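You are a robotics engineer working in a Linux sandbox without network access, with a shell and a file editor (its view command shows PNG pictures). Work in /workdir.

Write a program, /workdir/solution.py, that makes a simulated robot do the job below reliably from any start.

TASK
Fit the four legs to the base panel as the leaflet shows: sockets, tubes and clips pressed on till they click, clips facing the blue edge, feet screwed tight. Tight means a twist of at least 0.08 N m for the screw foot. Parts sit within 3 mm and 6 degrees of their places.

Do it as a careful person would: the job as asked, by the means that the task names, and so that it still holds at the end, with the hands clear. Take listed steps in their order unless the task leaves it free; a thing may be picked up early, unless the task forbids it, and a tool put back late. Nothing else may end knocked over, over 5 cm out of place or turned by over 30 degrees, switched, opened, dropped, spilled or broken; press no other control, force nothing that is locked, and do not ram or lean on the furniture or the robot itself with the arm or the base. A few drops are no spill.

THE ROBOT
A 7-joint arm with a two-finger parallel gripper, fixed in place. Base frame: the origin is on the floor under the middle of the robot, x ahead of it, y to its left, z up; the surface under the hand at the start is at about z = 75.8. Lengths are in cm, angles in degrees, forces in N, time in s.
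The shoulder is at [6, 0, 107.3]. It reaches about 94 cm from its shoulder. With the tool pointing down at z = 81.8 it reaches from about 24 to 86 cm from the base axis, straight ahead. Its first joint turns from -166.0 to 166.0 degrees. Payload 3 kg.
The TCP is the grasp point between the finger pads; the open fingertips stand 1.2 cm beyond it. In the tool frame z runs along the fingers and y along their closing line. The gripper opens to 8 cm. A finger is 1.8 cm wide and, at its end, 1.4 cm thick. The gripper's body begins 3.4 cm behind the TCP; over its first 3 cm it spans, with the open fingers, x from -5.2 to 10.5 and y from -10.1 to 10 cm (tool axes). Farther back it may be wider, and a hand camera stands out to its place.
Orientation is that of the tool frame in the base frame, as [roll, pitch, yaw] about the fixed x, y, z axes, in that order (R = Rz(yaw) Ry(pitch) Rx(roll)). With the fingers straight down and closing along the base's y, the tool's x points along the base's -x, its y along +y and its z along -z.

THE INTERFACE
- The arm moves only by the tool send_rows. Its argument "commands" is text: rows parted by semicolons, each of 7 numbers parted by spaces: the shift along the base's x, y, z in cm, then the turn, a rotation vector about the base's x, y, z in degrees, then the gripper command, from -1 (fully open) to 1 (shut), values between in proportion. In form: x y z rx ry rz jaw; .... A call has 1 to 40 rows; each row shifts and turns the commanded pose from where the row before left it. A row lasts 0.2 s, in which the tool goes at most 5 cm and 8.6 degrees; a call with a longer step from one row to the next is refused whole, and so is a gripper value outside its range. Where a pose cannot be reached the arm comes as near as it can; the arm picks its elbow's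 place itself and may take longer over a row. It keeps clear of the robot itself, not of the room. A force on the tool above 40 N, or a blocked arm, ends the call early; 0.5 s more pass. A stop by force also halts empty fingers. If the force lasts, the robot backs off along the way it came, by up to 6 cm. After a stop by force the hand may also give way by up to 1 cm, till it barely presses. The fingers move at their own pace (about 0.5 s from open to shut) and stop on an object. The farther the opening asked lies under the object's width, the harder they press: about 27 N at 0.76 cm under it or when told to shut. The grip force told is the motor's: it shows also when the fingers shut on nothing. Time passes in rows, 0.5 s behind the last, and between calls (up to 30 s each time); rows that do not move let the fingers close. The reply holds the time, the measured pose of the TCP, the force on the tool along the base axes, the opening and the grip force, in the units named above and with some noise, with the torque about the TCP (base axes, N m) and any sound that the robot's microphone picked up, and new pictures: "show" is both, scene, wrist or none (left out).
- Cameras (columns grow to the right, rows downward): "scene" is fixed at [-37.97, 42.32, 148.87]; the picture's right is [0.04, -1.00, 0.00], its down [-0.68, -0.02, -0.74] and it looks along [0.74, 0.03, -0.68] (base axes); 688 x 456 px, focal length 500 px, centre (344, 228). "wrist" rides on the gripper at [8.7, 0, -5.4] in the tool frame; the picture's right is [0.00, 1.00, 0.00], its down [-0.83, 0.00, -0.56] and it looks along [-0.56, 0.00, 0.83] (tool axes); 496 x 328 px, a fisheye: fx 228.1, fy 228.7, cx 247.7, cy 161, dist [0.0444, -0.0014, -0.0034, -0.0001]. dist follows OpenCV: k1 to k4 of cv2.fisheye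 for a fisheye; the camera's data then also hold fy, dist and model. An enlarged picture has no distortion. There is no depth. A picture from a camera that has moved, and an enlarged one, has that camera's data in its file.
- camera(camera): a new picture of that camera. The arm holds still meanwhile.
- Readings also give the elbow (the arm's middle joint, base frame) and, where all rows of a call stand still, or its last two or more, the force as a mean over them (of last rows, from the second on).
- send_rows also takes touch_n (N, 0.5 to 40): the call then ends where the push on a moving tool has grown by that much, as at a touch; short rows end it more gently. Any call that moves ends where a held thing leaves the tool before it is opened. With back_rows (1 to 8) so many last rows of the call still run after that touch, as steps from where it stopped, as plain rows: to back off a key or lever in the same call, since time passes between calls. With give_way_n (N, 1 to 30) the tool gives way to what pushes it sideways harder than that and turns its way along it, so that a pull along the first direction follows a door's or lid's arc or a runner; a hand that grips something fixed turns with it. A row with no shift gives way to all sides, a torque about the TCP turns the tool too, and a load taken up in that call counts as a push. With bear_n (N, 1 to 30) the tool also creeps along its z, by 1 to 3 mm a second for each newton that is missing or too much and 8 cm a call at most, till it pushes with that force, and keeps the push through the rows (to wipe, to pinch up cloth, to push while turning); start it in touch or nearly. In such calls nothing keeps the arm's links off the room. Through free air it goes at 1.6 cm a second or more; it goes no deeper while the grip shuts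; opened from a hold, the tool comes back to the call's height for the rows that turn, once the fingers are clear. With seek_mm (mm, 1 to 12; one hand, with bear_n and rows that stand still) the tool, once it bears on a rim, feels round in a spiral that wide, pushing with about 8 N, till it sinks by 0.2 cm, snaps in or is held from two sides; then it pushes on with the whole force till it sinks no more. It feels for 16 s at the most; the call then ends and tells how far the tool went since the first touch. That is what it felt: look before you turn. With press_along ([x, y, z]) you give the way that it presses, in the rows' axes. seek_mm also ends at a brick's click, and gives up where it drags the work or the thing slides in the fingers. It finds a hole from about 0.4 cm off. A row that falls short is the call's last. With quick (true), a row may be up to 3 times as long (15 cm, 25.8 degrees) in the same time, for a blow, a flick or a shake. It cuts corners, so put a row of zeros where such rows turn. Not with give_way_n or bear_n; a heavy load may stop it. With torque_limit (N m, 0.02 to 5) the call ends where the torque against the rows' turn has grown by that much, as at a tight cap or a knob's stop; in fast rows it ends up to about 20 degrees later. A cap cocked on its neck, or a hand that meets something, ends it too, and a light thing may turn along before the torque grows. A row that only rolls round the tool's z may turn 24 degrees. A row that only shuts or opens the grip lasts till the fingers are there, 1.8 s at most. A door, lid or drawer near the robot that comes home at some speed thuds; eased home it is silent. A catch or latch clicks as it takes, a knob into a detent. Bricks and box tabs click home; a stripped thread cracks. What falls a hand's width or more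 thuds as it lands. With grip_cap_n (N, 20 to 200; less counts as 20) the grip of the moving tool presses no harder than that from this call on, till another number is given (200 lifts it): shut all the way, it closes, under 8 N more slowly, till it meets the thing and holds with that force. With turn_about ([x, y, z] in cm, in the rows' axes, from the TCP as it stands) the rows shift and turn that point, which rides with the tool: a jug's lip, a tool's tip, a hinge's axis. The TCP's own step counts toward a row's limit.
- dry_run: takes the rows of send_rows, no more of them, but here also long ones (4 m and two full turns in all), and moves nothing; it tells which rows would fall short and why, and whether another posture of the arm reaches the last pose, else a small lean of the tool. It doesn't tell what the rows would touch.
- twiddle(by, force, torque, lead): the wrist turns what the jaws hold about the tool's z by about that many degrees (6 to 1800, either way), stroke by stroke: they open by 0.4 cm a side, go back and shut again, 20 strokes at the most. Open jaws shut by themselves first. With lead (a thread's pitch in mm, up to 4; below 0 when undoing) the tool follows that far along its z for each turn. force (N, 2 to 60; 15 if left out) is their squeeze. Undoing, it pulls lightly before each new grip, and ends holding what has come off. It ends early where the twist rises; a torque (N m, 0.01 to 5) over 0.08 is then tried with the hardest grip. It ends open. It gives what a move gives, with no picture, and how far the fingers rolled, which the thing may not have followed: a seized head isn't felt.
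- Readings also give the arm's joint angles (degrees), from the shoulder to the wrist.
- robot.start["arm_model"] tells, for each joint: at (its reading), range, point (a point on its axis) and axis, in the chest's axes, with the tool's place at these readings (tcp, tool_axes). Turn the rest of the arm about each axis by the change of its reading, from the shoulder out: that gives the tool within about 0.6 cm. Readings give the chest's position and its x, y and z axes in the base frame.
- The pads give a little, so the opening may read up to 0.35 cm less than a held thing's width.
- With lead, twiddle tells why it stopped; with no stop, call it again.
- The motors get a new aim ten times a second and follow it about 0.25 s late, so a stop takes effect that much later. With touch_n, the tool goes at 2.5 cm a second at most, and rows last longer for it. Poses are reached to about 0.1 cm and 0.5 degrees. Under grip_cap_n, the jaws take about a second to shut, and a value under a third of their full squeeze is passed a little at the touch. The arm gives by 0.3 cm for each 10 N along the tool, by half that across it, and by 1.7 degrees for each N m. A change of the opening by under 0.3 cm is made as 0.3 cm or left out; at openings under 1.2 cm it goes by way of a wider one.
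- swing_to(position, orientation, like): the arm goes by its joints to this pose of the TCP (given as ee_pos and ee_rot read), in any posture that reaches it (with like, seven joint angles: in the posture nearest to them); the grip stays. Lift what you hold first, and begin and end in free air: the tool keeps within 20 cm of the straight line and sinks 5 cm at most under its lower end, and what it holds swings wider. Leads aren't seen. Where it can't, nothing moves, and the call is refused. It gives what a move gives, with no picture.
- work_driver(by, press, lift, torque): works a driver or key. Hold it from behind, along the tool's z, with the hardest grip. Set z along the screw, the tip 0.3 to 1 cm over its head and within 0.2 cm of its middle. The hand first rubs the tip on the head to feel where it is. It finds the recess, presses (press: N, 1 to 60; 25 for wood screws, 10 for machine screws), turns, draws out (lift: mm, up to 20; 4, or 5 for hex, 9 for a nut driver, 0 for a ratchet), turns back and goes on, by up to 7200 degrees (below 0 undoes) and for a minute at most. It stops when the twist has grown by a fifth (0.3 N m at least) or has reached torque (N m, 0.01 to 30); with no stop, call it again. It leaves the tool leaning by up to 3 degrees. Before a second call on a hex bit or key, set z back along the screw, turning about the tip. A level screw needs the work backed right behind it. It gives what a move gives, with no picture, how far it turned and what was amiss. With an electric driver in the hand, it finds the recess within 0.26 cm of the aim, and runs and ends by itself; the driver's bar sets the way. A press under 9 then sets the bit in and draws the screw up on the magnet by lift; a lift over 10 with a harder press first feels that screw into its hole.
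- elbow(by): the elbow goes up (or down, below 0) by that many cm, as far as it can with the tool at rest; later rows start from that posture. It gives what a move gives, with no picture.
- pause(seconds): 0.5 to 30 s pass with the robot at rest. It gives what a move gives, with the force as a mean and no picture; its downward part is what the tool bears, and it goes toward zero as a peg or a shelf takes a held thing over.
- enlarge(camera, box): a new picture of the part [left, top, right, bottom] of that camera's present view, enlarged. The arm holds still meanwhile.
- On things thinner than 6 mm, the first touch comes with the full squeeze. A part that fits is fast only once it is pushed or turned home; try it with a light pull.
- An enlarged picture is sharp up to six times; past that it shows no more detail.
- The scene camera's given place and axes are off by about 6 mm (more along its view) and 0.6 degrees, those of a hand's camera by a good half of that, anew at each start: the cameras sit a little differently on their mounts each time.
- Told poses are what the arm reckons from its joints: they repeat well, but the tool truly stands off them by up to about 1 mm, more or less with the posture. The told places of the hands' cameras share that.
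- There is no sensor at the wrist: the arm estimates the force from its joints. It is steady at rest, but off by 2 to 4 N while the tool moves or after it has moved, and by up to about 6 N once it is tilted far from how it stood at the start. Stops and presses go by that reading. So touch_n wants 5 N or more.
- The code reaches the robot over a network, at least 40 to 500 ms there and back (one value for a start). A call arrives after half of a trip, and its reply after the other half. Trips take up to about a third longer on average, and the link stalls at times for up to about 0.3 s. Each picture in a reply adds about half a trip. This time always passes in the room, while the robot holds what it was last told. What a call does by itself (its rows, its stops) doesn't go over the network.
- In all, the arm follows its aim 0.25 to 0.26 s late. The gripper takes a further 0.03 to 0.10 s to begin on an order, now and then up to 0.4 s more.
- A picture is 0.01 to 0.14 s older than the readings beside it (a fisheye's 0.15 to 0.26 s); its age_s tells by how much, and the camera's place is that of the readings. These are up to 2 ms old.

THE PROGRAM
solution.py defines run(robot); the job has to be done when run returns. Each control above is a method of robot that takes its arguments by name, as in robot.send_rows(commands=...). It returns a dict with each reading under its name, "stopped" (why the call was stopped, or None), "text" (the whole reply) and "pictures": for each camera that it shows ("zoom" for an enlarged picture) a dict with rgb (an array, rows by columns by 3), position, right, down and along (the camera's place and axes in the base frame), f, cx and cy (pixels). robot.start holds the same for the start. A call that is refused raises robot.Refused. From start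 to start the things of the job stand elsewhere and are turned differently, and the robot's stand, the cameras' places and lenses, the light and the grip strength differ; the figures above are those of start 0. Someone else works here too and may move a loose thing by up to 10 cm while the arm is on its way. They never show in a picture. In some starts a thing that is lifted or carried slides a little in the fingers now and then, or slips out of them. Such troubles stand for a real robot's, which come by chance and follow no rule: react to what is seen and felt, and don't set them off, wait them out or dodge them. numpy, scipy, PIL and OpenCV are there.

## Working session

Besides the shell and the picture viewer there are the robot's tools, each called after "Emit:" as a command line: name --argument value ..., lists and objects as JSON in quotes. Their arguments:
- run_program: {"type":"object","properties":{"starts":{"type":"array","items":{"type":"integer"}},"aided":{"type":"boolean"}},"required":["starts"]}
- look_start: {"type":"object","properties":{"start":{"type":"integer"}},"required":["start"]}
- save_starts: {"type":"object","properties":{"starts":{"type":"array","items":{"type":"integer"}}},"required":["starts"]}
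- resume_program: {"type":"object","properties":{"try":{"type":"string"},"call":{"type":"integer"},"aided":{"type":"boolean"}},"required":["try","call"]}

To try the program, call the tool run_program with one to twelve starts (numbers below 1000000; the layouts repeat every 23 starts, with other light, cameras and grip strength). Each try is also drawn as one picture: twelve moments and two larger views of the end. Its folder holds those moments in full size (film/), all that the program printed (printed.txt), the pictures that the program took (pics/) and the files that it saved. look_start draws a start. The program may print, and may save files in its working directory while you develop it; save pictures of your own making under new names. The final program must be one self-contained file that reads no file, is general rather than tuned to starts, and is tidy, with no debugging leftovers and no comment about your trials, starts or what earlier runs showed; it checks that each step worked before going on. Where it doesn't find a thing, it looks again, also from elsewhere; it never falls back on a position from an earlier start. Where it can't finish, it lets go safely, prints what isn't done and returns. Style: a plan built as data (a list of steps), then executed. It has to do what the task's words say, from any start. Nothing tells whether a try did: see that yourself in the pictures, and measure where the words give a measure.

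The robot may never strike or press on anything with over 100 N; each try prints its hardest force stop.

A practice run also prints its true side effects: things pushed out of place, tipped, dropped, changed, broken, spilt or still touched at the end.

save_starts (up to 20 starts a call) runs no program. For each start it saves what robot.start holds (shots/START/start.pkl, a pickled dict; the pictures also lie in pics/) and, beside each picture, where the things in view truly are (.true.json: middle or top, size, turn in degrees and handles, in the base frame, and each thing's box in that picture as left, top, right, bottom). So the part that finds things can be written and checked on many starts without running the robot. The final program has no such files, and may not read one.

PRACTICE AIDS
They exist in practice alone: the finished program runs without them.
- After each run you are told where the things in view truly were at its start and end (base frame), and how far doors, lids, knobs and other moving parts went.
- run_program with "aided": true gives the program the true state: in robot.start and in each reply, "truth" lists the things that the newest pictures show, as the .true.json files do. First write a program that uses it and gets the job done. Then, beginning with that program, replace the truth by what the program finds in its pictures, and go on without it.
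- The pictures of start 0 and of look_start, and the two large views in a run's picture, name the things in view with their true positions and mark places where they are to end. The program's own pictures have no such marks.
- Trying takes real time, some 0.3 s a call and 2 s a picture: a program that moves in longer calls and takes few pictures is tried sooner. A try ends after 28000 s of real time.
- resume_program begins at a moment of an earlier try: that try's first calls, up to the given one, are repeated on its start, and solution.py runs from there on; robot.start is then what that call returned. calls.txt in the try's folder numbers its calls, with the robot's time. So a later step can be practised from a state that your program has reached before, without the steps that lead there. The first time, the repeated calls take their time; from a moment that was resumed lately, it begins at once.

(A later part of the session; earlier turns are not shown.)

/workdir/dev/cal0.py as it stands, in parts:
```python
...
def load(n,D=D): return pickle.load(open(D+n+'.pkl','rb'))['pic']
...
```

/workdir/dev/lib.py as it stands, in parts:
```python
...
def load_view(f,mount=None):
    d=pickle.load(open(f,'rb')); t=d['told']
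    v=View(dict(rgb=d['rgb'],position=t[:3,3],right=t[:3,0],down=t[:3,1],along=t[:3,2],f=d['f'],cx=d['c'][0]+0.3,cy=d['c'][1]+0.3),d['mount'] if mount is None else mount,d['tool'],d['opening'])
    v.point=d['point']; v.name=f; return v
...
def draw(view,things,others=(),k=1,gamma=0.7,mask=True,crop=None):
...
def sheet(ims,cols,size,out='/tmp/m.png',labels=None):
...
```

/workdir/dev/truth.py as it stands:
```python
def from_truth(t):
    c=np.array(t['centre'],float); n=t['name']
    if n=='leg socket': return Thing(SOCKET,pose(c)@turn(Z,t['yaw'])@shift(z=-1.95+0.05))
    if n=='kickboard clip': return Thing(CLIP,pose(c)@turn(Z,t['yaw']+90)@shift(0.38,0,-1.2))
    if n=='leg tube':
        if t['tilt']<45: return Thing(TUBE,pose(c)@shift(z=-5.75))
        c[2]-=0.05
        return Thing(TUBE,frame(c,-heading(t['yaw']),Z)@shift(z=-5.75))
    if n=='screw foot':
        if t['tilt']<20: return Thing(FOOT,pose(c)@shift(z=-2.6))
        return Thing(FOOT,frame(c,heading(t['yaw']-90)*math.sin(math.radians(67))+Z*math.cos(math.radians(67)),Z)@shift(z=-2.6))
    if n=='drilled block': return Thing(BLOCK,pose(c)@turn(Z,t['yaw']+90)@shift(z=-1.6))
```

```bash
cd /workdir; n=$(grep -n 'ran into something' runs/022_start41/log.txt | head -1 | cut -d: -f1); sed -n "$((n-42)),$((n+22))p" runs/022_start41/log.txt | sed 's/  */ /g' | cut -c1-210
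```

```text
 587 picture [ 40. -17.9 75.8] 24.00
 588 swing 1171.90 [44.92, 7.96, 103.34] [180.0, -24.3, -150.0] F [0.0, -1.9, 2.4] w 7.99 q [14, -9, 1, 132, -6, 80, -13] dq 0.6 
 589 send_ 1173.00 [44.92, 7.96, 103.33] [180.0, -24.3, -150.0] F [-0.2, -1.6, 2.4] w 7.99 q 
 590 picture [40. 5.1 75.8] 24.00
 591 swing 1176.30 [42.85, 32.9, 103.32] [179.9, -24.1, -120.0] F [0.5, -1.2, 1.7] w 7.99 q [42, 7, 2, 113, -6, 84, -14] dq 2.3 
 592 send_ 1178.10 [42.77, 33.02, 103.29] [179.9, -24.1, -120.0] F [0.6, -1.2, 1.7] w 7.99 q 
 593 picture [39.9 28.1 75.8] 24.00
 594 swing 1181.20 [39.9, 56.79, 103.29] [179.8, -24.1, -89.9] F [0.4, -0.5, 1.8] w 7.99 q [62, 38, 2, 66, -12, 98, -26] dq 3.0 
 595 send_ 1182.20 [39.92, 56.77, 103.3] [179.8, -24.1, -90.0] F [0.4, -0.5, 1.8] w 7.99 q 
 596 picture [39.9 51.1 75.8] 24.00
 597 swing 1185.50 [60.95, 51.91, 103.35] [180.0, -24.4, -30.0] F [-0.6, 0.3, -0.6] w 7.99 q [50, 38, -1, 72, -25, 67, -92] dq 2.1 
 598 send_ 1186.40 [60.94, 51.92, 103.35] [-179.9, -24.4, -30.1] F [-0.3, -0.1, -0.5] w 7.99 q 
 599 picture [65.9 49.1 75.8] 24.00
 600 swing 1188.80 [63.05, 31.98, 103.28] [180.0, -24.2, -59.9] F [-0.6, -0.2, -0.1] w 7.99 q [36, 22, -1, 96, -26, 67, -74] dq 1.0 
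 601 send_ 1189.80 [63.02, 32.07, 103.35] [-179.9, -24.2, -59.9] F [-0.2, -0.6, -0.2] w 7.99 q 
 602 picture [65.9 27.1 75.8] 24.00
 603 swing 1192.20 [66.0, 10.79, 103.32] [179.9, -24.0, -89.9] F [0.4, -0.4, 0.6] w 7.99 q [18, 16, -2, 103, -24, 70, -64] dq 0.3 
 604 send_ 1193.20 [65.97, 10.82, 103.3] [179.9, -24.0, -89.7] F [0.4, -0.8, 0.2] w 7.99 q 
 605 picture [66. 5.1 75.8] 24.00
 606 swing 1196.20 [68.88, -11.79, 103.29] [179.9, -24.2, -119.8] F [0.9, -1.4, 0.4] w 7.99 q [-2, 24, -2, 91, -21, 77, -58] dq 0.5 
 607 send_ 1198.00 [68.84, -11.97, 103.3] [179.9, -24.2, -120.1] F [0.7, -1.7, 0.4] w 7.99 q 
 608 picture [ 66. -16.9 75.8] 24.00
 609 swing 1200.10 [68.83, -34.04, 103.34] [179.7, -24.0, -120.2] F [0.9, -0.7, 1.4] w 7.99 q [-20, 34, -3, 76, -23, 75, -76] dq 0.6 
 610 send_ 1201.20 [68.84, -34.01, 103.33] [179.9, -24.2, -120.1] F [1.2, -0.4, 1.4] w 7.99 q 
 611 picture [ 66. -38.9 75.8] 24.00
stock [0, 0, 0, 1, 0] l0.92 b0.83 b0.79 f0.87 f0.79 T 1054.67
== foot 1 T 1054.67
take foot [ 48.68 -41.79 76.58] (0, 0) cost 0.00 open 7.30 path 2
 612 send_ 1208.40 [68.84, -34.01, 103.32] [179.9, -24.2, -120.1] F [1.2, -0.5, 1.4] w 7.31 q 
 613 swing 1213.00 [48.61, -41.76, 84.72] [179.6, -0.5, 58.9] F [0.2, -3.2, 2.3] w 7.31 q [-45, 27, 0, 117, 1, 36, 76] dq 0.3 
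 614 send_ 1214.50 [48.59, -41.8, 84.71] [179.5, 0.0, 59.0] F [0.2, -3.4, 2.2] w 7.31 q 
 615 picture [ 48.7 -41.8 76.6] 5.50
see_again 615 [ 0.03 -0. -0.01] score 0.80 TRUE-est [-0.01 -0.01 0.03] yaw 81.0 tilt 0
 616 send_ 1216.40 [48.71, -41.88, 84.7] [179.6, -0.5, 59.0] F [-0.2, -3.6, 1.7] w 7.31 q 
 617 send_ 1220.20 [48.61, -41.75, 78.74] [179.7, -0.5, 59.5] F [2.0, -1.9, 1.2] w 7.31 q {'touch_n': 9} 
 618 send_ 1221.70 [48.7, -41.78, 78.65] [179.7, -0.5, 59.5] F [1.4, -1.9, 1.3] w 7.31 q 
 619 send_ 1223.40 [48.71, -41.78, 78.65] [179.6, -0.4, 59.0] F [0.7, -1.5, 1.3] w 5.29 q 
took w 5.29
 620 send_ 1225.40 [48.69, -41.76, 82.19] [179.6, -0.4, 59.1] F [-1.5, -0.1, 0.8] w 5.29 q 
 621 swing 1227.80 [56.42, -26.27, 99.31] [179.4, -0.2, 114.4] F [-1.6, -1.0, -1.3] w 5.26 q [-27, 8, 0, 120, 1, 52, 37] dq 0.3 
 622 swing 1229.70 [58.22, -10.38, 93.87] [-179.5, 0.2, 170.0] F [-0.2, -13.4, 6.2] w 5.26 q [-12, 8, 1, 130, -1, 42, 0] dq 1.4 
 623 send_ 1231.10 [58.2, -10.71, 93.96] [-179.9, -0.1, 169.8] F [0.0, -1.1, 0.4] w 5.26 q 
!! put in the rear right foot: the hand ran into something
recover
 624 send_ 1232.70 [58.11, -10.77, 95.98] [-179.9, -0.1, 170.1] F [0.5, -2.7, -0.8] w 5.26 q 
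set_down [53.95 5.07 78.38] 140
 625 swing 1234.20 [57.15, -2.42, 94.64] [180.0, -0.1, 170.3] F [0.5, -0.7, 0.0] w 5.26 q [-8, 4, 5, 134, -1, 42, 7] dq 4.4 
 626 swing 1235.60 [53.95, 5.09, 83.98] [180.0, -0.1, 170.2] F [-1.2, -1.4, 0.6] w 5.26 q [4, 14, 2, 141, -1, 25, 16] dq 1.6 
 627 send_ 1237.10 [53.96, 5.07, 83.99] [-180.0, -0.1, 169.7] F [-1.0, -1.7, 0.3] w 5.26 q 
 628 picture [54. 5.1 81.9] 6.50
see_load 628 score 0.70 tcp moved [ 0.12 -0.02 -0.05] [ 1.3 -38.9 2.9] TRUE-est [ 0.27 -0.16 0.11] yaw -175.0 tilt 47
 629 send_ 1240.60 [53.99, 5.03, 81.45] [177.2, -38.7, 170.9] F [0.5, -2.6, 1.4] w 5.26 q 
 630 send_ 1242.80 [54.07, 5.12, 80.6] [177.1, -38.8, 170.5] F [-0.6, -2.3, 7.6] w 5.26 q {'touch_n': 9} 
 631 send_ 1244.80 [54.07, 5.11, 80.6] [177.2, -38.7, 170.4] F [0.8, -2.4, 1.7] w 5.58 q 
 632 send_ 1246.30 [54.07, 5.11, 80.61] [177.2, -38.7, 170.4] F [0.8, -2.3, 1.7] w 5.87 q 
 633 send_ 1247.40 [54.07, 5.11, 80.61] [177.2, -38.7, 170.4] F [0.8, -2.3, 1.7] w 7.27 q 
 634 send_ 1249.70 [57.72, 4.18, 85.05] [177.2, -38.7, 170.4] F [-0.2, -0.7, 1.2] w 7.27 q 
 635 send_ 1250.90 [57.72, 4.19, 85.05] [177.2, -38.7, 170.4] F [-0.2, -1.0, 1.3] w 7.96 q 
 636 swing 1252.80 [59.26, 7.85, 97.24] [-166.0, -16.5, 144.2] F [0.5, -3.5, 1.8] w 7.96 q [8, 17, 0, 108, 1, 76, 41] dq 0.3 
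 637 send_ 1253.80 [59.29, 7.84, 97.19] [-166.1, -16.6, 144.3] F [1.1, -3.8, 1.6] w 7.96 q 
 638 picture [54. 5.1 75.8] 19
 639 swing 1257.20 [57.54, 2.52, 97.61] [169.1, -13.4, -145.5] F [-0.3, -1.1, 1.7] w 7.96 q [-2, 10, 4, 117, 2, 69, -32] dq 4.0 
 640 send_ 1258.20 [57.54, 2.49, 97.65] [169.1, -13.4, -145.6] F [-0.1, -1.2, 1.6] w 7.96 q 
 641 picture [54. 5.1 75.8] 19
 642 swing 1262.80 [45.75, -40.84, 103.28] [180.0, -24.4, 179.9] F [0.6, -3.0, 0.6] w 7.96 q [-39, 17, -2, 100, -15, 82, -36] dq 1.2 
```

```bash
cd /workdir; n=$(grep -n 'ran into something' runs/022_start39/log.txt | head -1 | cut -d: -f1); sed -n "$((n-22)),$((n+10))p" runs/022_start39/log.txt | sed 's/  */ /g' | cut -c1-210
```

```text
 666 send_ 1115.40 [46.34, -44.69, 77.31] [-179.8, 12.4, -159.8] F [-2.0, 2.4, 0.4] w 5.53 q 
 667 send_ 1116.70 [46.34, -44.69, 77.3] [-179.8, 12.4, -159.8] F [-2.0, 2.4, 0.5] w 5.92 q 
 668 send_ 1117.70 [46.34, -44.69, 77.3] [-179.8, 12.4, -159.8] F [-1.9, 2.5, 0.4] w 7.31 q 
 669 send_ 1119.90 [45.13, -45.07, 83.11] [-179.8, 12.3, -159.8] F [-0.5, 3.2, -3.0] w 7.31 q 
take foot [ 48.02 -44.08 75.98] (-15, 0) cost 1.47 open 7.30 path 2
 670 send_ 1122.10 [45.13, -45.07, 83.12] [-179.8, 12.4, -159.8] F [-0.5, 3.2, -2.8] w 7.31 q 
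 671 swing 1124.60 [42.14, -44.88, 85.41] [149.9, -6.2, 112.0] F [-0.5, 2.2, -0.9] w 7.31 q [-64, 26, 7, 119, 42, 44, -21] dq 1.7 
 672 swing 1126.80 [41.76, -46.36, 80.51] [179.7, -52.5, 20.2] F [-1.3, 1.3, 0.4] w 7.31 q [-74, 36, 11, 116, 69, 50, 38] dq 1.7 
 673 send_ 1127.90 [41.76, -46.35, 80.53] [179.5, -52.5, 20.6] F [-1.2, 1.3, 0.4] w 7.31 q 
 674 picture [ 48. -44.1 76. ] 5.50
see_again 674 [-0.12 -0.11 -0.02] score 0.79 TRUE-est [-0. 0.09 -0.06] yaw -134.0 tilt 67
 675 send_ 1129.30 [41.41, -46.37, 80.35] [-179.9, -52.4, 18.8] F [-1.5, 1.4, -0.3] w 7.31 q 
 676 send_ 1130.50 [41.56, -46.37, 80.47] [-179.9, -52.4, 18.8] F [-1.4, 2.6, -0.2] w 7.31 q 
 677 send_ 1134.30 [46.0, -44.79, 76.82] [179.2, -52.3, 19.1] F [-2.0, 1.9, 0.3] w 7.31 q {'touch_n': 9} 
 678 send_ 1135.40 [46.01, -44.77, 76.73] [179.2, -52.3, 19.7] F [-2.0, 1.9, -0.1] w 7.31 q 
 679 send_ 1136.90 [46.04, -44.75, 76.73] [179.5, -52.6, 19.4] F [-1.8, 2.7, -0.3] w 5.21 q 
took w 5.21
 680 send_ 1138.70 [46.03, -44.84, 80.26] [179.5, -52.6, 19.4] F [-0.7, 2.5, -0.7] w 5.21 q 
 681 swing 1143.80 [60.39, -23.53, 89.04] [148.0, 16.5, -172.5] F [-0.5, 2.2, -2.6] w 5.21 q [-39, 27, 8, 110, 36, 59, -68] dq 1.6 
 682 swing 1147.10 [63.17, -5.08, 98.66] [-179.9, 15.1, -10.1] F [-1.2, 3.1, -1.6] w 5.21 q [-6, 18, 0, 105, 1, 72, -176] dq 0.1 
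 683 swing 1148.30 [63.64, -5.19, 95.66] [180.0, 14.4, -10.2] F [-1.6, 2.0, 3.4] w 5.28 q [-6, 20, 0, 106, 1, 68, -176] dq 1.9 stopped: the force on the tool passed its limit at 44 N (the readings are from afte
 684 send_ 1149.70 [63.46, -5.02, 95.71] [180.0, 14.5, -10.2] F [-1.0, 2.6, -0.9] w 5.28 q 
!! put in the rear right foot: the hand ran into something
recover
 685 send_ 1151.10 [63.43, -5.06, 97.78] [180.0, 14.5, -10.2] F [-0.2, 2.6, -2.9] w 5.28 q 
set_down [59.01 9.93 78.46] 140
 686 swing 1152.50 [61.74, 0.35, 94.89] [179.8, 13.5, -3.6] F [-0.6, 5.7, -4.5] w 5.32 q [-2, 17, 2, 113, 0, 64, -176] dq 21.5 stopped: the force on the tool passed its limit at 48 N (the readings are from afte
 687 send_ 1153.60 [61.78, 0.17, 94.9] [179.8, 13.1, -4.2] F [-1.5, 2.0, -1.2] w 5.32 q 
!! put in the rear right foot: the hand ran into something
recover
 688 send_ 1155.00 [61.8, 0.17, 96.96] [179.8, 13.1, -4.2] F [-0.1, 2.6, -2.6] w 5.32 q 
set_down [59.01 9.93 78.46] 140
 689 swing 1156.80 [50.99, 9.93, 84.05] [-180.0, 14.7, 10.0] F [-0.7, 2.2, -0.9] w 5.32 q [11, 16, 1, 134, 0, 45, -178] dq 1.2 
```

```bash
cd /workdir; for s in 35 37 38 39 40 41 50; do echo "--- $s"; grep -E '^(DROP|!!|stock|take )|left the tool' runs/022_start$s/log.txt | awk '/^take/{t=$0;next} /^DROP/{print; d=2; next} /left the tool/{print "SLIP",$1,$2,$4,$5,$6; d=2; next} /^stock/{if(d){print $1,$2,$3,$4,$5,$6; d=0}; next}' | sed 's/  */ /g' | cut -c1-110 | paste - -; done
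```

```text
--- 35
SLIP 67 send_ [60.43, 30.24, 80.74]	stock [0, 0, 0, 0, 0]
DROP socket [40.78 52.57 84.1 ] uv 11 3	stock [0, 0, 0, 0, 0]
DROP tube [23.59 56.83 91.49] uv 2 18	stock [0, 0, 0, 0, 0]
DROP clip [51.66 53.65 84.72] uv 20 -4	stock [0, 0, 0, 0, 0]
DROP foot [23.57 51.54 98.36] uv -2 15	stock [0, 0, 0, 0, 0]
DROP foot [30.27 68.98 88.29] uv 15 22	stock [0, 0, 0, 0, 0]
SLIP 688 send_ [37.58, 44.79, 82.2]	stock [0, 0, 0, 0, 0]
SLIP 734 swing [51.11, 21.86, 92.08]	stock [0, 0, 0, 0, 0]
SLIP 752 swing [56.54, 20.8, 86.7]	stock [0, 0, 0, 0, 0]
--- 37
DROP socket [64.92 11.62 84.09] uv -1 -23	stock [0, 0, 0, 0, 0]
DROP tube [33.72 44.54 85.68] uv 0 23	stock [0, 0, 0, 0, 0]
--- 38
DROP socket [ 56.79 -15.51 84.27] uv -3 -21	stock [0, 0, 0, 0, 0]
DROP tube [68.23 20.08 85.56] uv 8 15	stock [0, 0, 0, 0, 0]
DROP clip [60.39 16.03 99.81] uv 0 11	stock [0, 0, 0, 0, 0]
DROP clip [56.04 5.03 80.51] uv -4 -0	stock [0, 0, 0, 0, 0]
--- 39
DROP socket [63.25 -5.09 79.03] uv 8 -15	stock [0, 0, 0, 0, 0]
SLIP 137 swing [59.52, -5.21, 86.67]	stock [0, 0, 0, 0, 0]
DROP socket [53.7 -5.98 85.34] uv -1 -16	stock [0, 0, 0, 0, 0]
DROP tube [65.51 -9.11 97.1 ] uv 11 -19	stock [0, 0, 0, 0, 0]
SLIP 347 swing [77.25, -15.63, 82.8]	stock [0, 0, 0, 0, 0]
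DROP clip [72.05 37.91 89.84] uv 17 28	stock [0, 0, 0, 0, 0]
DROP foot [55.27 -9.82 97.55] uv 0 -20	stock [0, 0, 0, 0, 0]
DROP foot [63.14 -5.1 91.54] uv 8 -15	stock [0, 0, 0, 1, 0]
SLIP 891 send_ [48.83, 8.68, 82.05]	
--- 40
DROP socket [55.59 18.88 90.19] uv 1 9	stock [0, 0, 0, 0, 0]
DROP socket [53.53 34.48 84.43] uv -1 25	stock [0, 0, 0, 0, 0]
DROP tube [63.18 24.87 85.6 ] uv 8 15	stock [0, 0, 0, 0, 0]
DROP clip [71.98 26.77 98.81] uv 17 17	stock [0, 0, 0, 0, 0]
DROP clip [54.05 2.31 97.69] uv -1 -8	stock [0, 0, 0, 0, 0]
--- 41
DROP socket [52.14 9.04 91.18] uv 2 4	stock [0, 0, 0, 0, 0]
DROP tube [ 58.83 -23.06 87.07] uv 9 -28	stock [0, 0, 0, 0, 0]
DROP clip [53.93 5.05 80.56] uv 4 -0	stock [0, 0, 0, 0, 0]
DROP clip [43.96 -2.67 90.52] uv -6 -8	stock [0, 0, 0, 0, 0]
DROP foot [58.17 -9.86 91.45] uv 8 -15	stock [0, 0, 0, 1, 0]
DROP foot [53.34 -1.56 92.31] uv 3 -7	stock [0, 0, 0, 2, 0]
--- 50
DROP socket [55.31 27.24 83.82] uv 8 -15	stock [0, 0, 0, 0, 0]
DROP tube [22.46 57.74 96.12] uv 7 30	stock [0, 0, 0, 0, 0]
DROP clip [41.74 34.72 80.42] uv 4 -0	stock [0, 0, 0, 0, 0]
DROP clip [41.7 34.79 91.55] uv 4 0	stock [0, 0, 0, 0, 0]
DROP foot [32.86 43.5 98.28] uv 4 12	stock [0, 0, 0, 0, 0]
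DROP foot [43.75 15.56 91.45] uv -8 -15	stock [0, 0, 0, 1, 0]
```

```bash
cd /workdir; n=$(grep -n 'does not go home' runs/022_start38/log.txt | head -1 | cut -d: -f1); sed -n "$((n-62)),$((n))p" runs/022_start38/log.txt | sed 's/  */ /g' | cut -c1-170
```

```text
 542 send_ 964.20 [56.64, 5.64, 77.65] [179.8, -49.9, -169.6] F [3.3, -0.6, 0.7] w 4.76 q 
took w 4.76
 543 send_ 966.00 [56.61, 5.63, 81.15] [179.8, -49.9, -169.6] F [2.5, -2.0, -1.3] w 4.76 q 
 544 swing 968.00 [54.98, -5.5, 97.7] [-171.2, -46.1, -139.2] F [2.8, -0.4, -0.7] w 4.76 q [8, 16, -2, 114, -32, 87, -26] dq 0.2 
 545 swing 969.70 [51.18, -9.31, 90.79] [-179.9, -50.0, -90.2] F [0.1, -1.6, 1.1] w 4.76 q [6, 8, -3, 140, -63, 58, -39] dq 1.8 
 546 send_ 970.90 [51.25, -9.24, 90.82] [-179.8, -50.0, -90.2] F [1.2, -2.1, 0.5] w 4.76 q 
 547 picture [51.4 -9.9 89. ] 5.50
see_load 547 score 0.77 tcp moved [-0.03 0.03 0.06] [ 0.4 -0.5 -0.2] TRUE-est [-0.17 -0.04 0.05] yaw 90.0 tilt 180
aim offset [-0.02 -0.02]
 548 send_ 972.60 [51.16, -9.28, 90.29] [179.6, -50.3, -89.7] F [1.4, -1.9, 1.0] w 4.76 q 
 549 send_ 979.90 [51.13, -9.29, 80.94] [-180.0, -50.7, -90.6] F [0.0, -0.9, 0.8] w 4.76 q {'touch_n': 9} 
 550 send_ 981.20 [51.11, -9.28, 80.8] [-180.0, -50.7, -90.6] F [0.8, -0.9, 1.2] w 4.76 q 
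 551 send_ 982.50 [51.12, -9.27, 80.71] [-180.0, -50.7, -90.6] F [0.5, -0.8, 1.4] w 4.76 q 
 552 send_ 983.70 [51.13, -9.28, 80.55] [-180.0, -50.7, -90.6] F [0.6, -1.8, 1.7] w 4.76 q 
 553 send_ 985.00 [51.14, -9.27, 80.45] [-180.0, -50.7, -90.6] F [0.2, -2.5, 3.7] w 4.76 q 
 554 send_ 986.30 [51.16, -9.27, 80.45] [-180.0, -50.7, -90.6] F [-0.5, -3.0, 7.7] w 4.76 q 
 555 send_ 987.60 [51.18, -9.28, 80.45] [180.0, -50.6, -90.6] F [-2.2, -3.4, 14.0] w 4.76 q 
 556 send_ 988.90 [51.2, -9.25, 80.46] [180.0, -50.6, -90.5] F [-3.2, -3.5, 17.3] w 4.76 q 
 557 send_ 990.10 [51.22, -9.25, 80.45] [179.9, -50.6, -90.5] F [-4.7, -3.9, 23.4] w 4.76 q 
 558 send_ 991.40 [51.23, -9.25, 80.45] [180.0, -50.5, -90.6] F [-3.2, -3.2, 25.9] w 4.76 q 
 559 send_ 992.70 [51.24, -9.25, 80.45] [180.0, -50.6, -90.6] F [-3.1, -5.2, 32.0] w 4.76 q 
 560 send_ 994.00 [51.15, -9.2, 80.45] [-179.9, -50.7, -90.7] F [1.4, -1.4, 4.8] w 4.76 q 
 561 send_ 997.70 [51.1, -9.25, 90.71] [180.0, -50.7, -90.6] F [2.7, -1.1, 0.4] w 4.76 q 
 562 picture [ 51.2 -10. 88.8] 5.50
see_load 562 score 0.76 tcp moved [-0.02 -0.03 0. ] [ 0.1 -0.2 0. ] TRUE-est [-0.14 -0.04 0.07] yaw 90.0 tilt 180
aim offset [-0.01 -0.03]
 563 send_ 999.30 [51.25, -9.3, 90.25] [180.0, -50.7, -90.6] F [2.6, -2.1, 1.1] w 4.76 q 
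 564 send_ 1000.60 [51.2, -9.3, 90.36] [180.0, -50.7, -90.1] F [1.6, -1.1, 0.1] w 4.76 q 
 565 send_ 1001.90 [51.14, -9.21, 90.23] [179.3, -51.0, -90.1] F [1.0, -1.2, 1.2] w 4.76 q 
 566 send_ 1009.20 [51.13, -9.27, 80.97] [179.7, -50.5, -90.0] F [1.6, -2.1, 1.5] w 4.76 q {'touch_n': 9} 
 567 send_ 1010.50 [51.16, -9.27, 80.77] [179.7, -50.5, -90.0] F [2.0, -2.4, 1.1] w 4.76 q 
 568 send_ 1011.80 [51.14, -9.27, 80.66] [179.7, -50.5, -90.0] F [2.0, -1.3, 2.2] w 4.76 q 
 569 send_ 1013.10 [51.15, -9.27, 80.52] [179.7, -50.5, -90.0] F [1.4, -0.9, 2.2] w 4.76 q 
 570 send_ 1014.40 [51.17, -9.27, 80.44] [179.7, -50.5, -90.0] F [1.4, -0.7, 4.3] w 4.76 q 
 571 send_ 1015.70 [51.19, -9.27, 80.44] [179.7, -50.5, -90.0] F [0.6, -1.3, 8.5] w 4.76 q 
 572 send_ 1016.90 [51.21, -9.26, 80.44] [179.7, -50.5, -90.0] F [-1.2, -1.7, 14.6] w 4.76 q 
 573 send_ 1018.20 [51.2, -9.22, 80.44] [179.7, -50.5, -90.1] F [-2.1, -2.3, 17.5] w 4.76 q 
 574 send_ 1019.60 [51.22, -9.21, 80.44] [179.7, -50.5, -90.1] F [-2.3, -1.7, 23.0] w 4.76 q 
 575 send_ 1020.90 [51.23, -9.21, 80.43] [179.7, -50.4, -90.1] F [-2.4, -2.3, 27.0] w 4.76 q 
 576 send_ 1022.20 [51.24, -9.2, 80.43] [179.8, -50.4, -90.1] F [-4.7, -3.1, 32.9] w 4.76 q 
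 577 send_ 1023.40 [51.21, -9.21, 80.43] [179.8, -50.4, -90.0] F [2.1, -0.9, 4.4] w 4.76 q 
 578 send_ 1027.20 [51.12, -9.28, 90.84] [179.7, -50.5, -90.0] F [1.6, 0.0, -0.4] w 4.76 q 
 579 picture [ 51.3 -10. 89. ] 5.50
see_load 579 score 0.77 tcp moved [ 0.01 0.03 -0.02] [-0.1 -0.1 -0. ] TRUE-est [-0.13 -0.02 0.03] yaw 90.0 tilt 180
aim offset [-0.02 -0.03]
 580 send_ 1028.80 [51.2, -9.26, 90.21] [-179.9, -50.9, -90.3] F [2.0, -1.1, 0.9] w 4.76 q 
 581 send_ 1030.20 [51.2, -9.24, 90.33] [179.9, -50.6, -90.5] F [1.7, -1.6, 0.6] w 4.76 q 
 582 send_ 1031.50 [51.19, -9.32, 90.28] [179.9, -50.6, -90.5] F [2.1, -1.4, 1.3] w 4.76 q 
 583 send_ 1038.80 [51.19, -9.34, 81.01] [-179.7, -51.1, -90.3] F [1.4, -1.3, 0.2] w 4.76 q {'touch_n': 9} 
 584 send_ 1040.10 [51.18, -9.33, 80.84] [-179.7, -51.1, -90.3] F [1.6, -0.6, 1.7] w 4.76 q 
 585 send_ 1041.40 [51.17, -9.32, 80.67] [-179.7, -51.1, -90.4] F [2.5, -1.6, 1.6] w 4.76 q 
 586 send_ 1042.80 [51.18, -9.33, 80.53] [-179.7, -51.1, -90.4] F [0.9, -1.8, 1.4] w 4.76 q 
 587 send_ 1044.10 [51.19, -9.3, 80.44] [-179.7, -51.0, -90.4] F [1.8, -2.3, 2.9] w 4.76 q 
 588 send_ 1045.40 [51.21, -9.3, 80.44] [-179.7, -51.0, -90.4] F [1.1, -2.8, 7.5] w 4.76 q 
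 589 send_ 1046.70 [51.22, -9.3, 80.44] [-179.8, -51.0, -90.3] F [-0.7, -3.1, 13.8] w 4.76 q 
 590 send_ 1048.00 [51.23, -9.3, 80.44] [-179.8, -50.9, -90.3] F [-1.7, -3.3, 17.1] w 4.76 q 
 591 send_ 1049.30 [51.23, -9.31, 80.43] [-179.9, -50.9, -90.2] F [-3.4, -3.6, 23.4] w 4.76 q 
 592 send_ 1050.50 [51.23, -9.31, 80.43] [-179.9, -50.9, -90.2] F [-4.2, -3.8, 26.8] w 4.76 q 
 593 send_ 1051.80 [51.23, -9.31, 80.43] [180.0, -50.9, -90.1] F [-5.0, -4.0, 29.8] w 4.76 q 
 594 send_ 1053.10 [51.23, -9.31, 80.42] [179.9, -50.9, -90.1] F [-6.6, -4.3, 36.3] w 4.76 q 
 595 send_ 1054.40 [51.21, -9.31, 80.43] [-179.8, -51.1, -90.3] F [1.8, -2.3, 5.3] w 4.76 q 
 596 send_ 1058.10 [51.13, -9.36, 90.8] [-179.7, -51.1, -90.4] F [1.2, -1.6, 1.3] w 4.76 q 
!! press on the front right clip: the clip does not go home
```

```bash
cd /workdir; grep -hE 'see_(load|again).*tilt (1[0-9][0-9]|[6-9][0-9])' runs/022_start{38,40,41,50}/log.txt | cut -c1-20,60-140 | sed 's/  */ /g' | head -40 | paste - -; grep -n 'see_' runs/022_start38/log.txt | sed -n '22,36p' | cut -c1-40,80-150
```

```text
see_again 191 [0.06 0.25 0.07] yaw -111.0 tilt 90	see_again 194 [-0.021 -0.03 0.05] yaw -111.0 tilt 90
see_again 198 [ 0.13 -0.04 0.03] yaw 2.0 tilt 90	see_again 201 [-0.055 -0.01 0.02] yaw 2.0 tilt 90
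see_again 205 [ 0.05 0.14 0.06] yaw -89.0 tilt 90	see_again 209 [-0.022 -0.08 0.04] yaw -89.0 tilt 90
see_again 213 [ 0.011 -0.01 0.03] yaw -89.0 tilt 90	see_again 275 [-0.155 -0. 0.06] yaw -61.0 tilt 90
see_again 279 [-0.015 -0.04 0.06] yaw -61.0 tilt 90	see_again 312 [-0.015 -0.03 0.04] yaw -111.0 tilt 90
see_load 322 score 0 0.2 -0.2] TRUE-est [ 0.07 -0.01 -0.07] yaw -65.0 tilt 90	see_again 333 [ 0.064 -0.03 -0.07] yaw -87.0 tilt 90
see_again 365 [-0.023 -0.03 0.03] yaw 2.0 tilt 90	see_load 376 score 0 0.3 0.1] TRUE-est [-0.14 -0.01 -0.08] yaw -87.0 tilt 90
see_again 386 [-0.072 -0.02 -0.09] yaw -92.0 tilt 90	see_again 517 [0.03 0.08 -0.16] yaw -5.0 tilt 90
see_load 526 score 0.7 -0.2] TRUE-est [0. 0.13 0.01] yaw 10.0 tilt 167	see_again 538 [-0.019 0.14 -0.01] yaw 10.0 tilt 180
see_load 547 score 0 -0.5 -0.2] TRUE-est [-0.17 -0.04 0.05] yaw 90.0 tilt 180	see_load 562 score 0 -0.2 0. ] TRUE-est [-0.14 -0.04 0.07] yaw 90.0 tilt 180
see_load 579 score 0 -0.1 -0. ] TRUE-est [-0.13 -0.02 0.03] yaw 90.0 tilt 180	see_load 603 score 0 -0.3 0.1] TRUE-est [ 0.03 -0.19 -0.03] yaw -151.0 tilt 179
see_again 623 [ 0.038 -0.15 -0.02] yaw -151.0 tilt 180	see_load 634 score 0 -0.4 -0.1] TRUE-est [-0.12 -0. 0.1 ] yaw 90.0 tilt 180
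see_load 651 score 0 -0. -0.1] TRUE-est [-0.13 -0.01 0.02] yaw 90.0 tilt 179	see_load 667 score 0 -0.2 -0. ] TRUE-est [-0.13 -0.03 -0.02] yaw 90.0 tilt 180
see_load 686 score 0 -0.2 0. ] TRUE-est [-0.12 0.07 0.06] yaw 70.0 tilt 179	see_again 703 [-0. 0.05 0.01] yaw 70.0 tilt 180
see_load 713 score 0 0.9 0.3] TRUE-est [ 0.05 -0.28 0.15] yaw -170.0 tilt 180	see_again 724 [-0.011 -0.21 0.03] yaw -170.0 tilt 180
see_load 734 score 0 -0.1 0.3] TRUE-est [-0.11 -0.09 0. ] yaw 90.0 tilt 180	see_load 749 score 0 -0.1 -0.1] TRUE-est [-0.1 -0. 0.04] yaw 90.0 tilt 180
see_load 766 score 0 -0.2 0.1] TRUE-est [-0.16 -0.06 0.01] yaw 90.0 tilt 179	see_load 785 score 0 0.1 -0.1] TRUE-est [-0.05 -0.2 0.05] yaw 151.0 tilt 180
see_again 802 [-0.028 -0.09 0. ] yaw 150.0 tilt 180	see_load 812 score 0 -0.3 -0.3] TRUE-est [-0.14 0.02 -0.02] yaw 91.0 tilt 180
see_load 828 score 0.2 0.1] TRUE-est [-0.16 -0.01 0.03] yaw 90.0 tilt 180	see_load 844 score 0 -0.2 0.1] TRUE-est [-0.19 -0.02 0.04] yaw 90.0 tilt 180
see_load 865 score 00. 0.1] TRUE-est [ 0.12 -0.14 -0.01] yaw -130.0 tilt 179	see_again 884 [ 0.024 -0.19 0.02] yaw -130.0 tilt 180
364:see_load 289 score 0.68 tcp moved [ -est [ 0.04 -0.17 -0.07] yaw 130.0 tilt 0
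393:see_again 312 [-0.01 -0.05  0.05] scaw -111.0 tilt 90
406:see_load 322 score 0.76 tcp moved [ -est [ 0.07 -0.01 -0.07] yaw -65.0 tilt 90
419:see_again 333 [ 0.06  0.03 -0.05] scaw -87.0 tilt 90
431:see_load 343 score 0.53 tcp moved [ -est [ 0.02 -0.1  -0.12] yaw 81.0 tilt 0
459:see_again 365 [-0.02  0.01 -0.  ] scaw 2.0 tilt 90
473:see_load 376 score 0.81 tcp moved [ -est [-0.14 -0.01 -0.08] yaw -87.0 tilt 90
485:see_again 386 [-0.07 -0.18 -0.07] scaw -92.0 tilt 90
497:see_load 396 score 0.58 tcp moved [--est [-0.06  0.03 -0.09] yaw -49.0 tilt 0
527:see_again 420 [ 0.    0.01 -0.01] scaw 54.0 tilt 0
558:see_again 442 [-0.01 -0.01  0.01] scaw -60.0 tilt 0
571:see_load 452 score 0.70 tcp moved [--est [-0.05  0.18 -0.01] yaw -170.0 tilt 1
584:see_again 463 [0.01 0.06 0.01] score-170.0 tilt 0
596:see_load 473 score 0.79 tcp moved [ -est [-0.08 -0.08 -0.06] yaw -90.0 tilt 0
623:see_again 495 [-0.    0.01  0.  ] scaw 137.0 tilt 0
```

```bash
cd /workdir; cat > /tmp/b.py <<'E'
exec(open('/workdir/dev/lib.py').read())
ims=[];lab=[]
for a in sys.argv[1:]:
    f='/workdir/runs/'+a+'.pkl'; v=load_view(f); d=pickle.load(open(f,'rb'))
    l=[x for x in d['truth'] if 'clip' in x['name']]; x=min(l,key=lambda x:np.linalg.norm(np.array(x['centre'])-v.point))
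    im=draw(v,[],k=2,gamma=1.0,mask=False,crop=(np.array(x['centre']),3.6)).astype(float); lo,hi=np.percentile(im,[15,99.8]); ims.append(np.clip((im-lo)/(hi-lo)*255,0,255).astype(np.uint8)); lab.append('%s tilt %s'%(a[4:],x['tilt']))
sheet(ims,4,470,labels=lab)
E
python /tmp/b.py 022_start38/v0{473,463,420,517,547,538,623,703}
```

```text
(no output)
```

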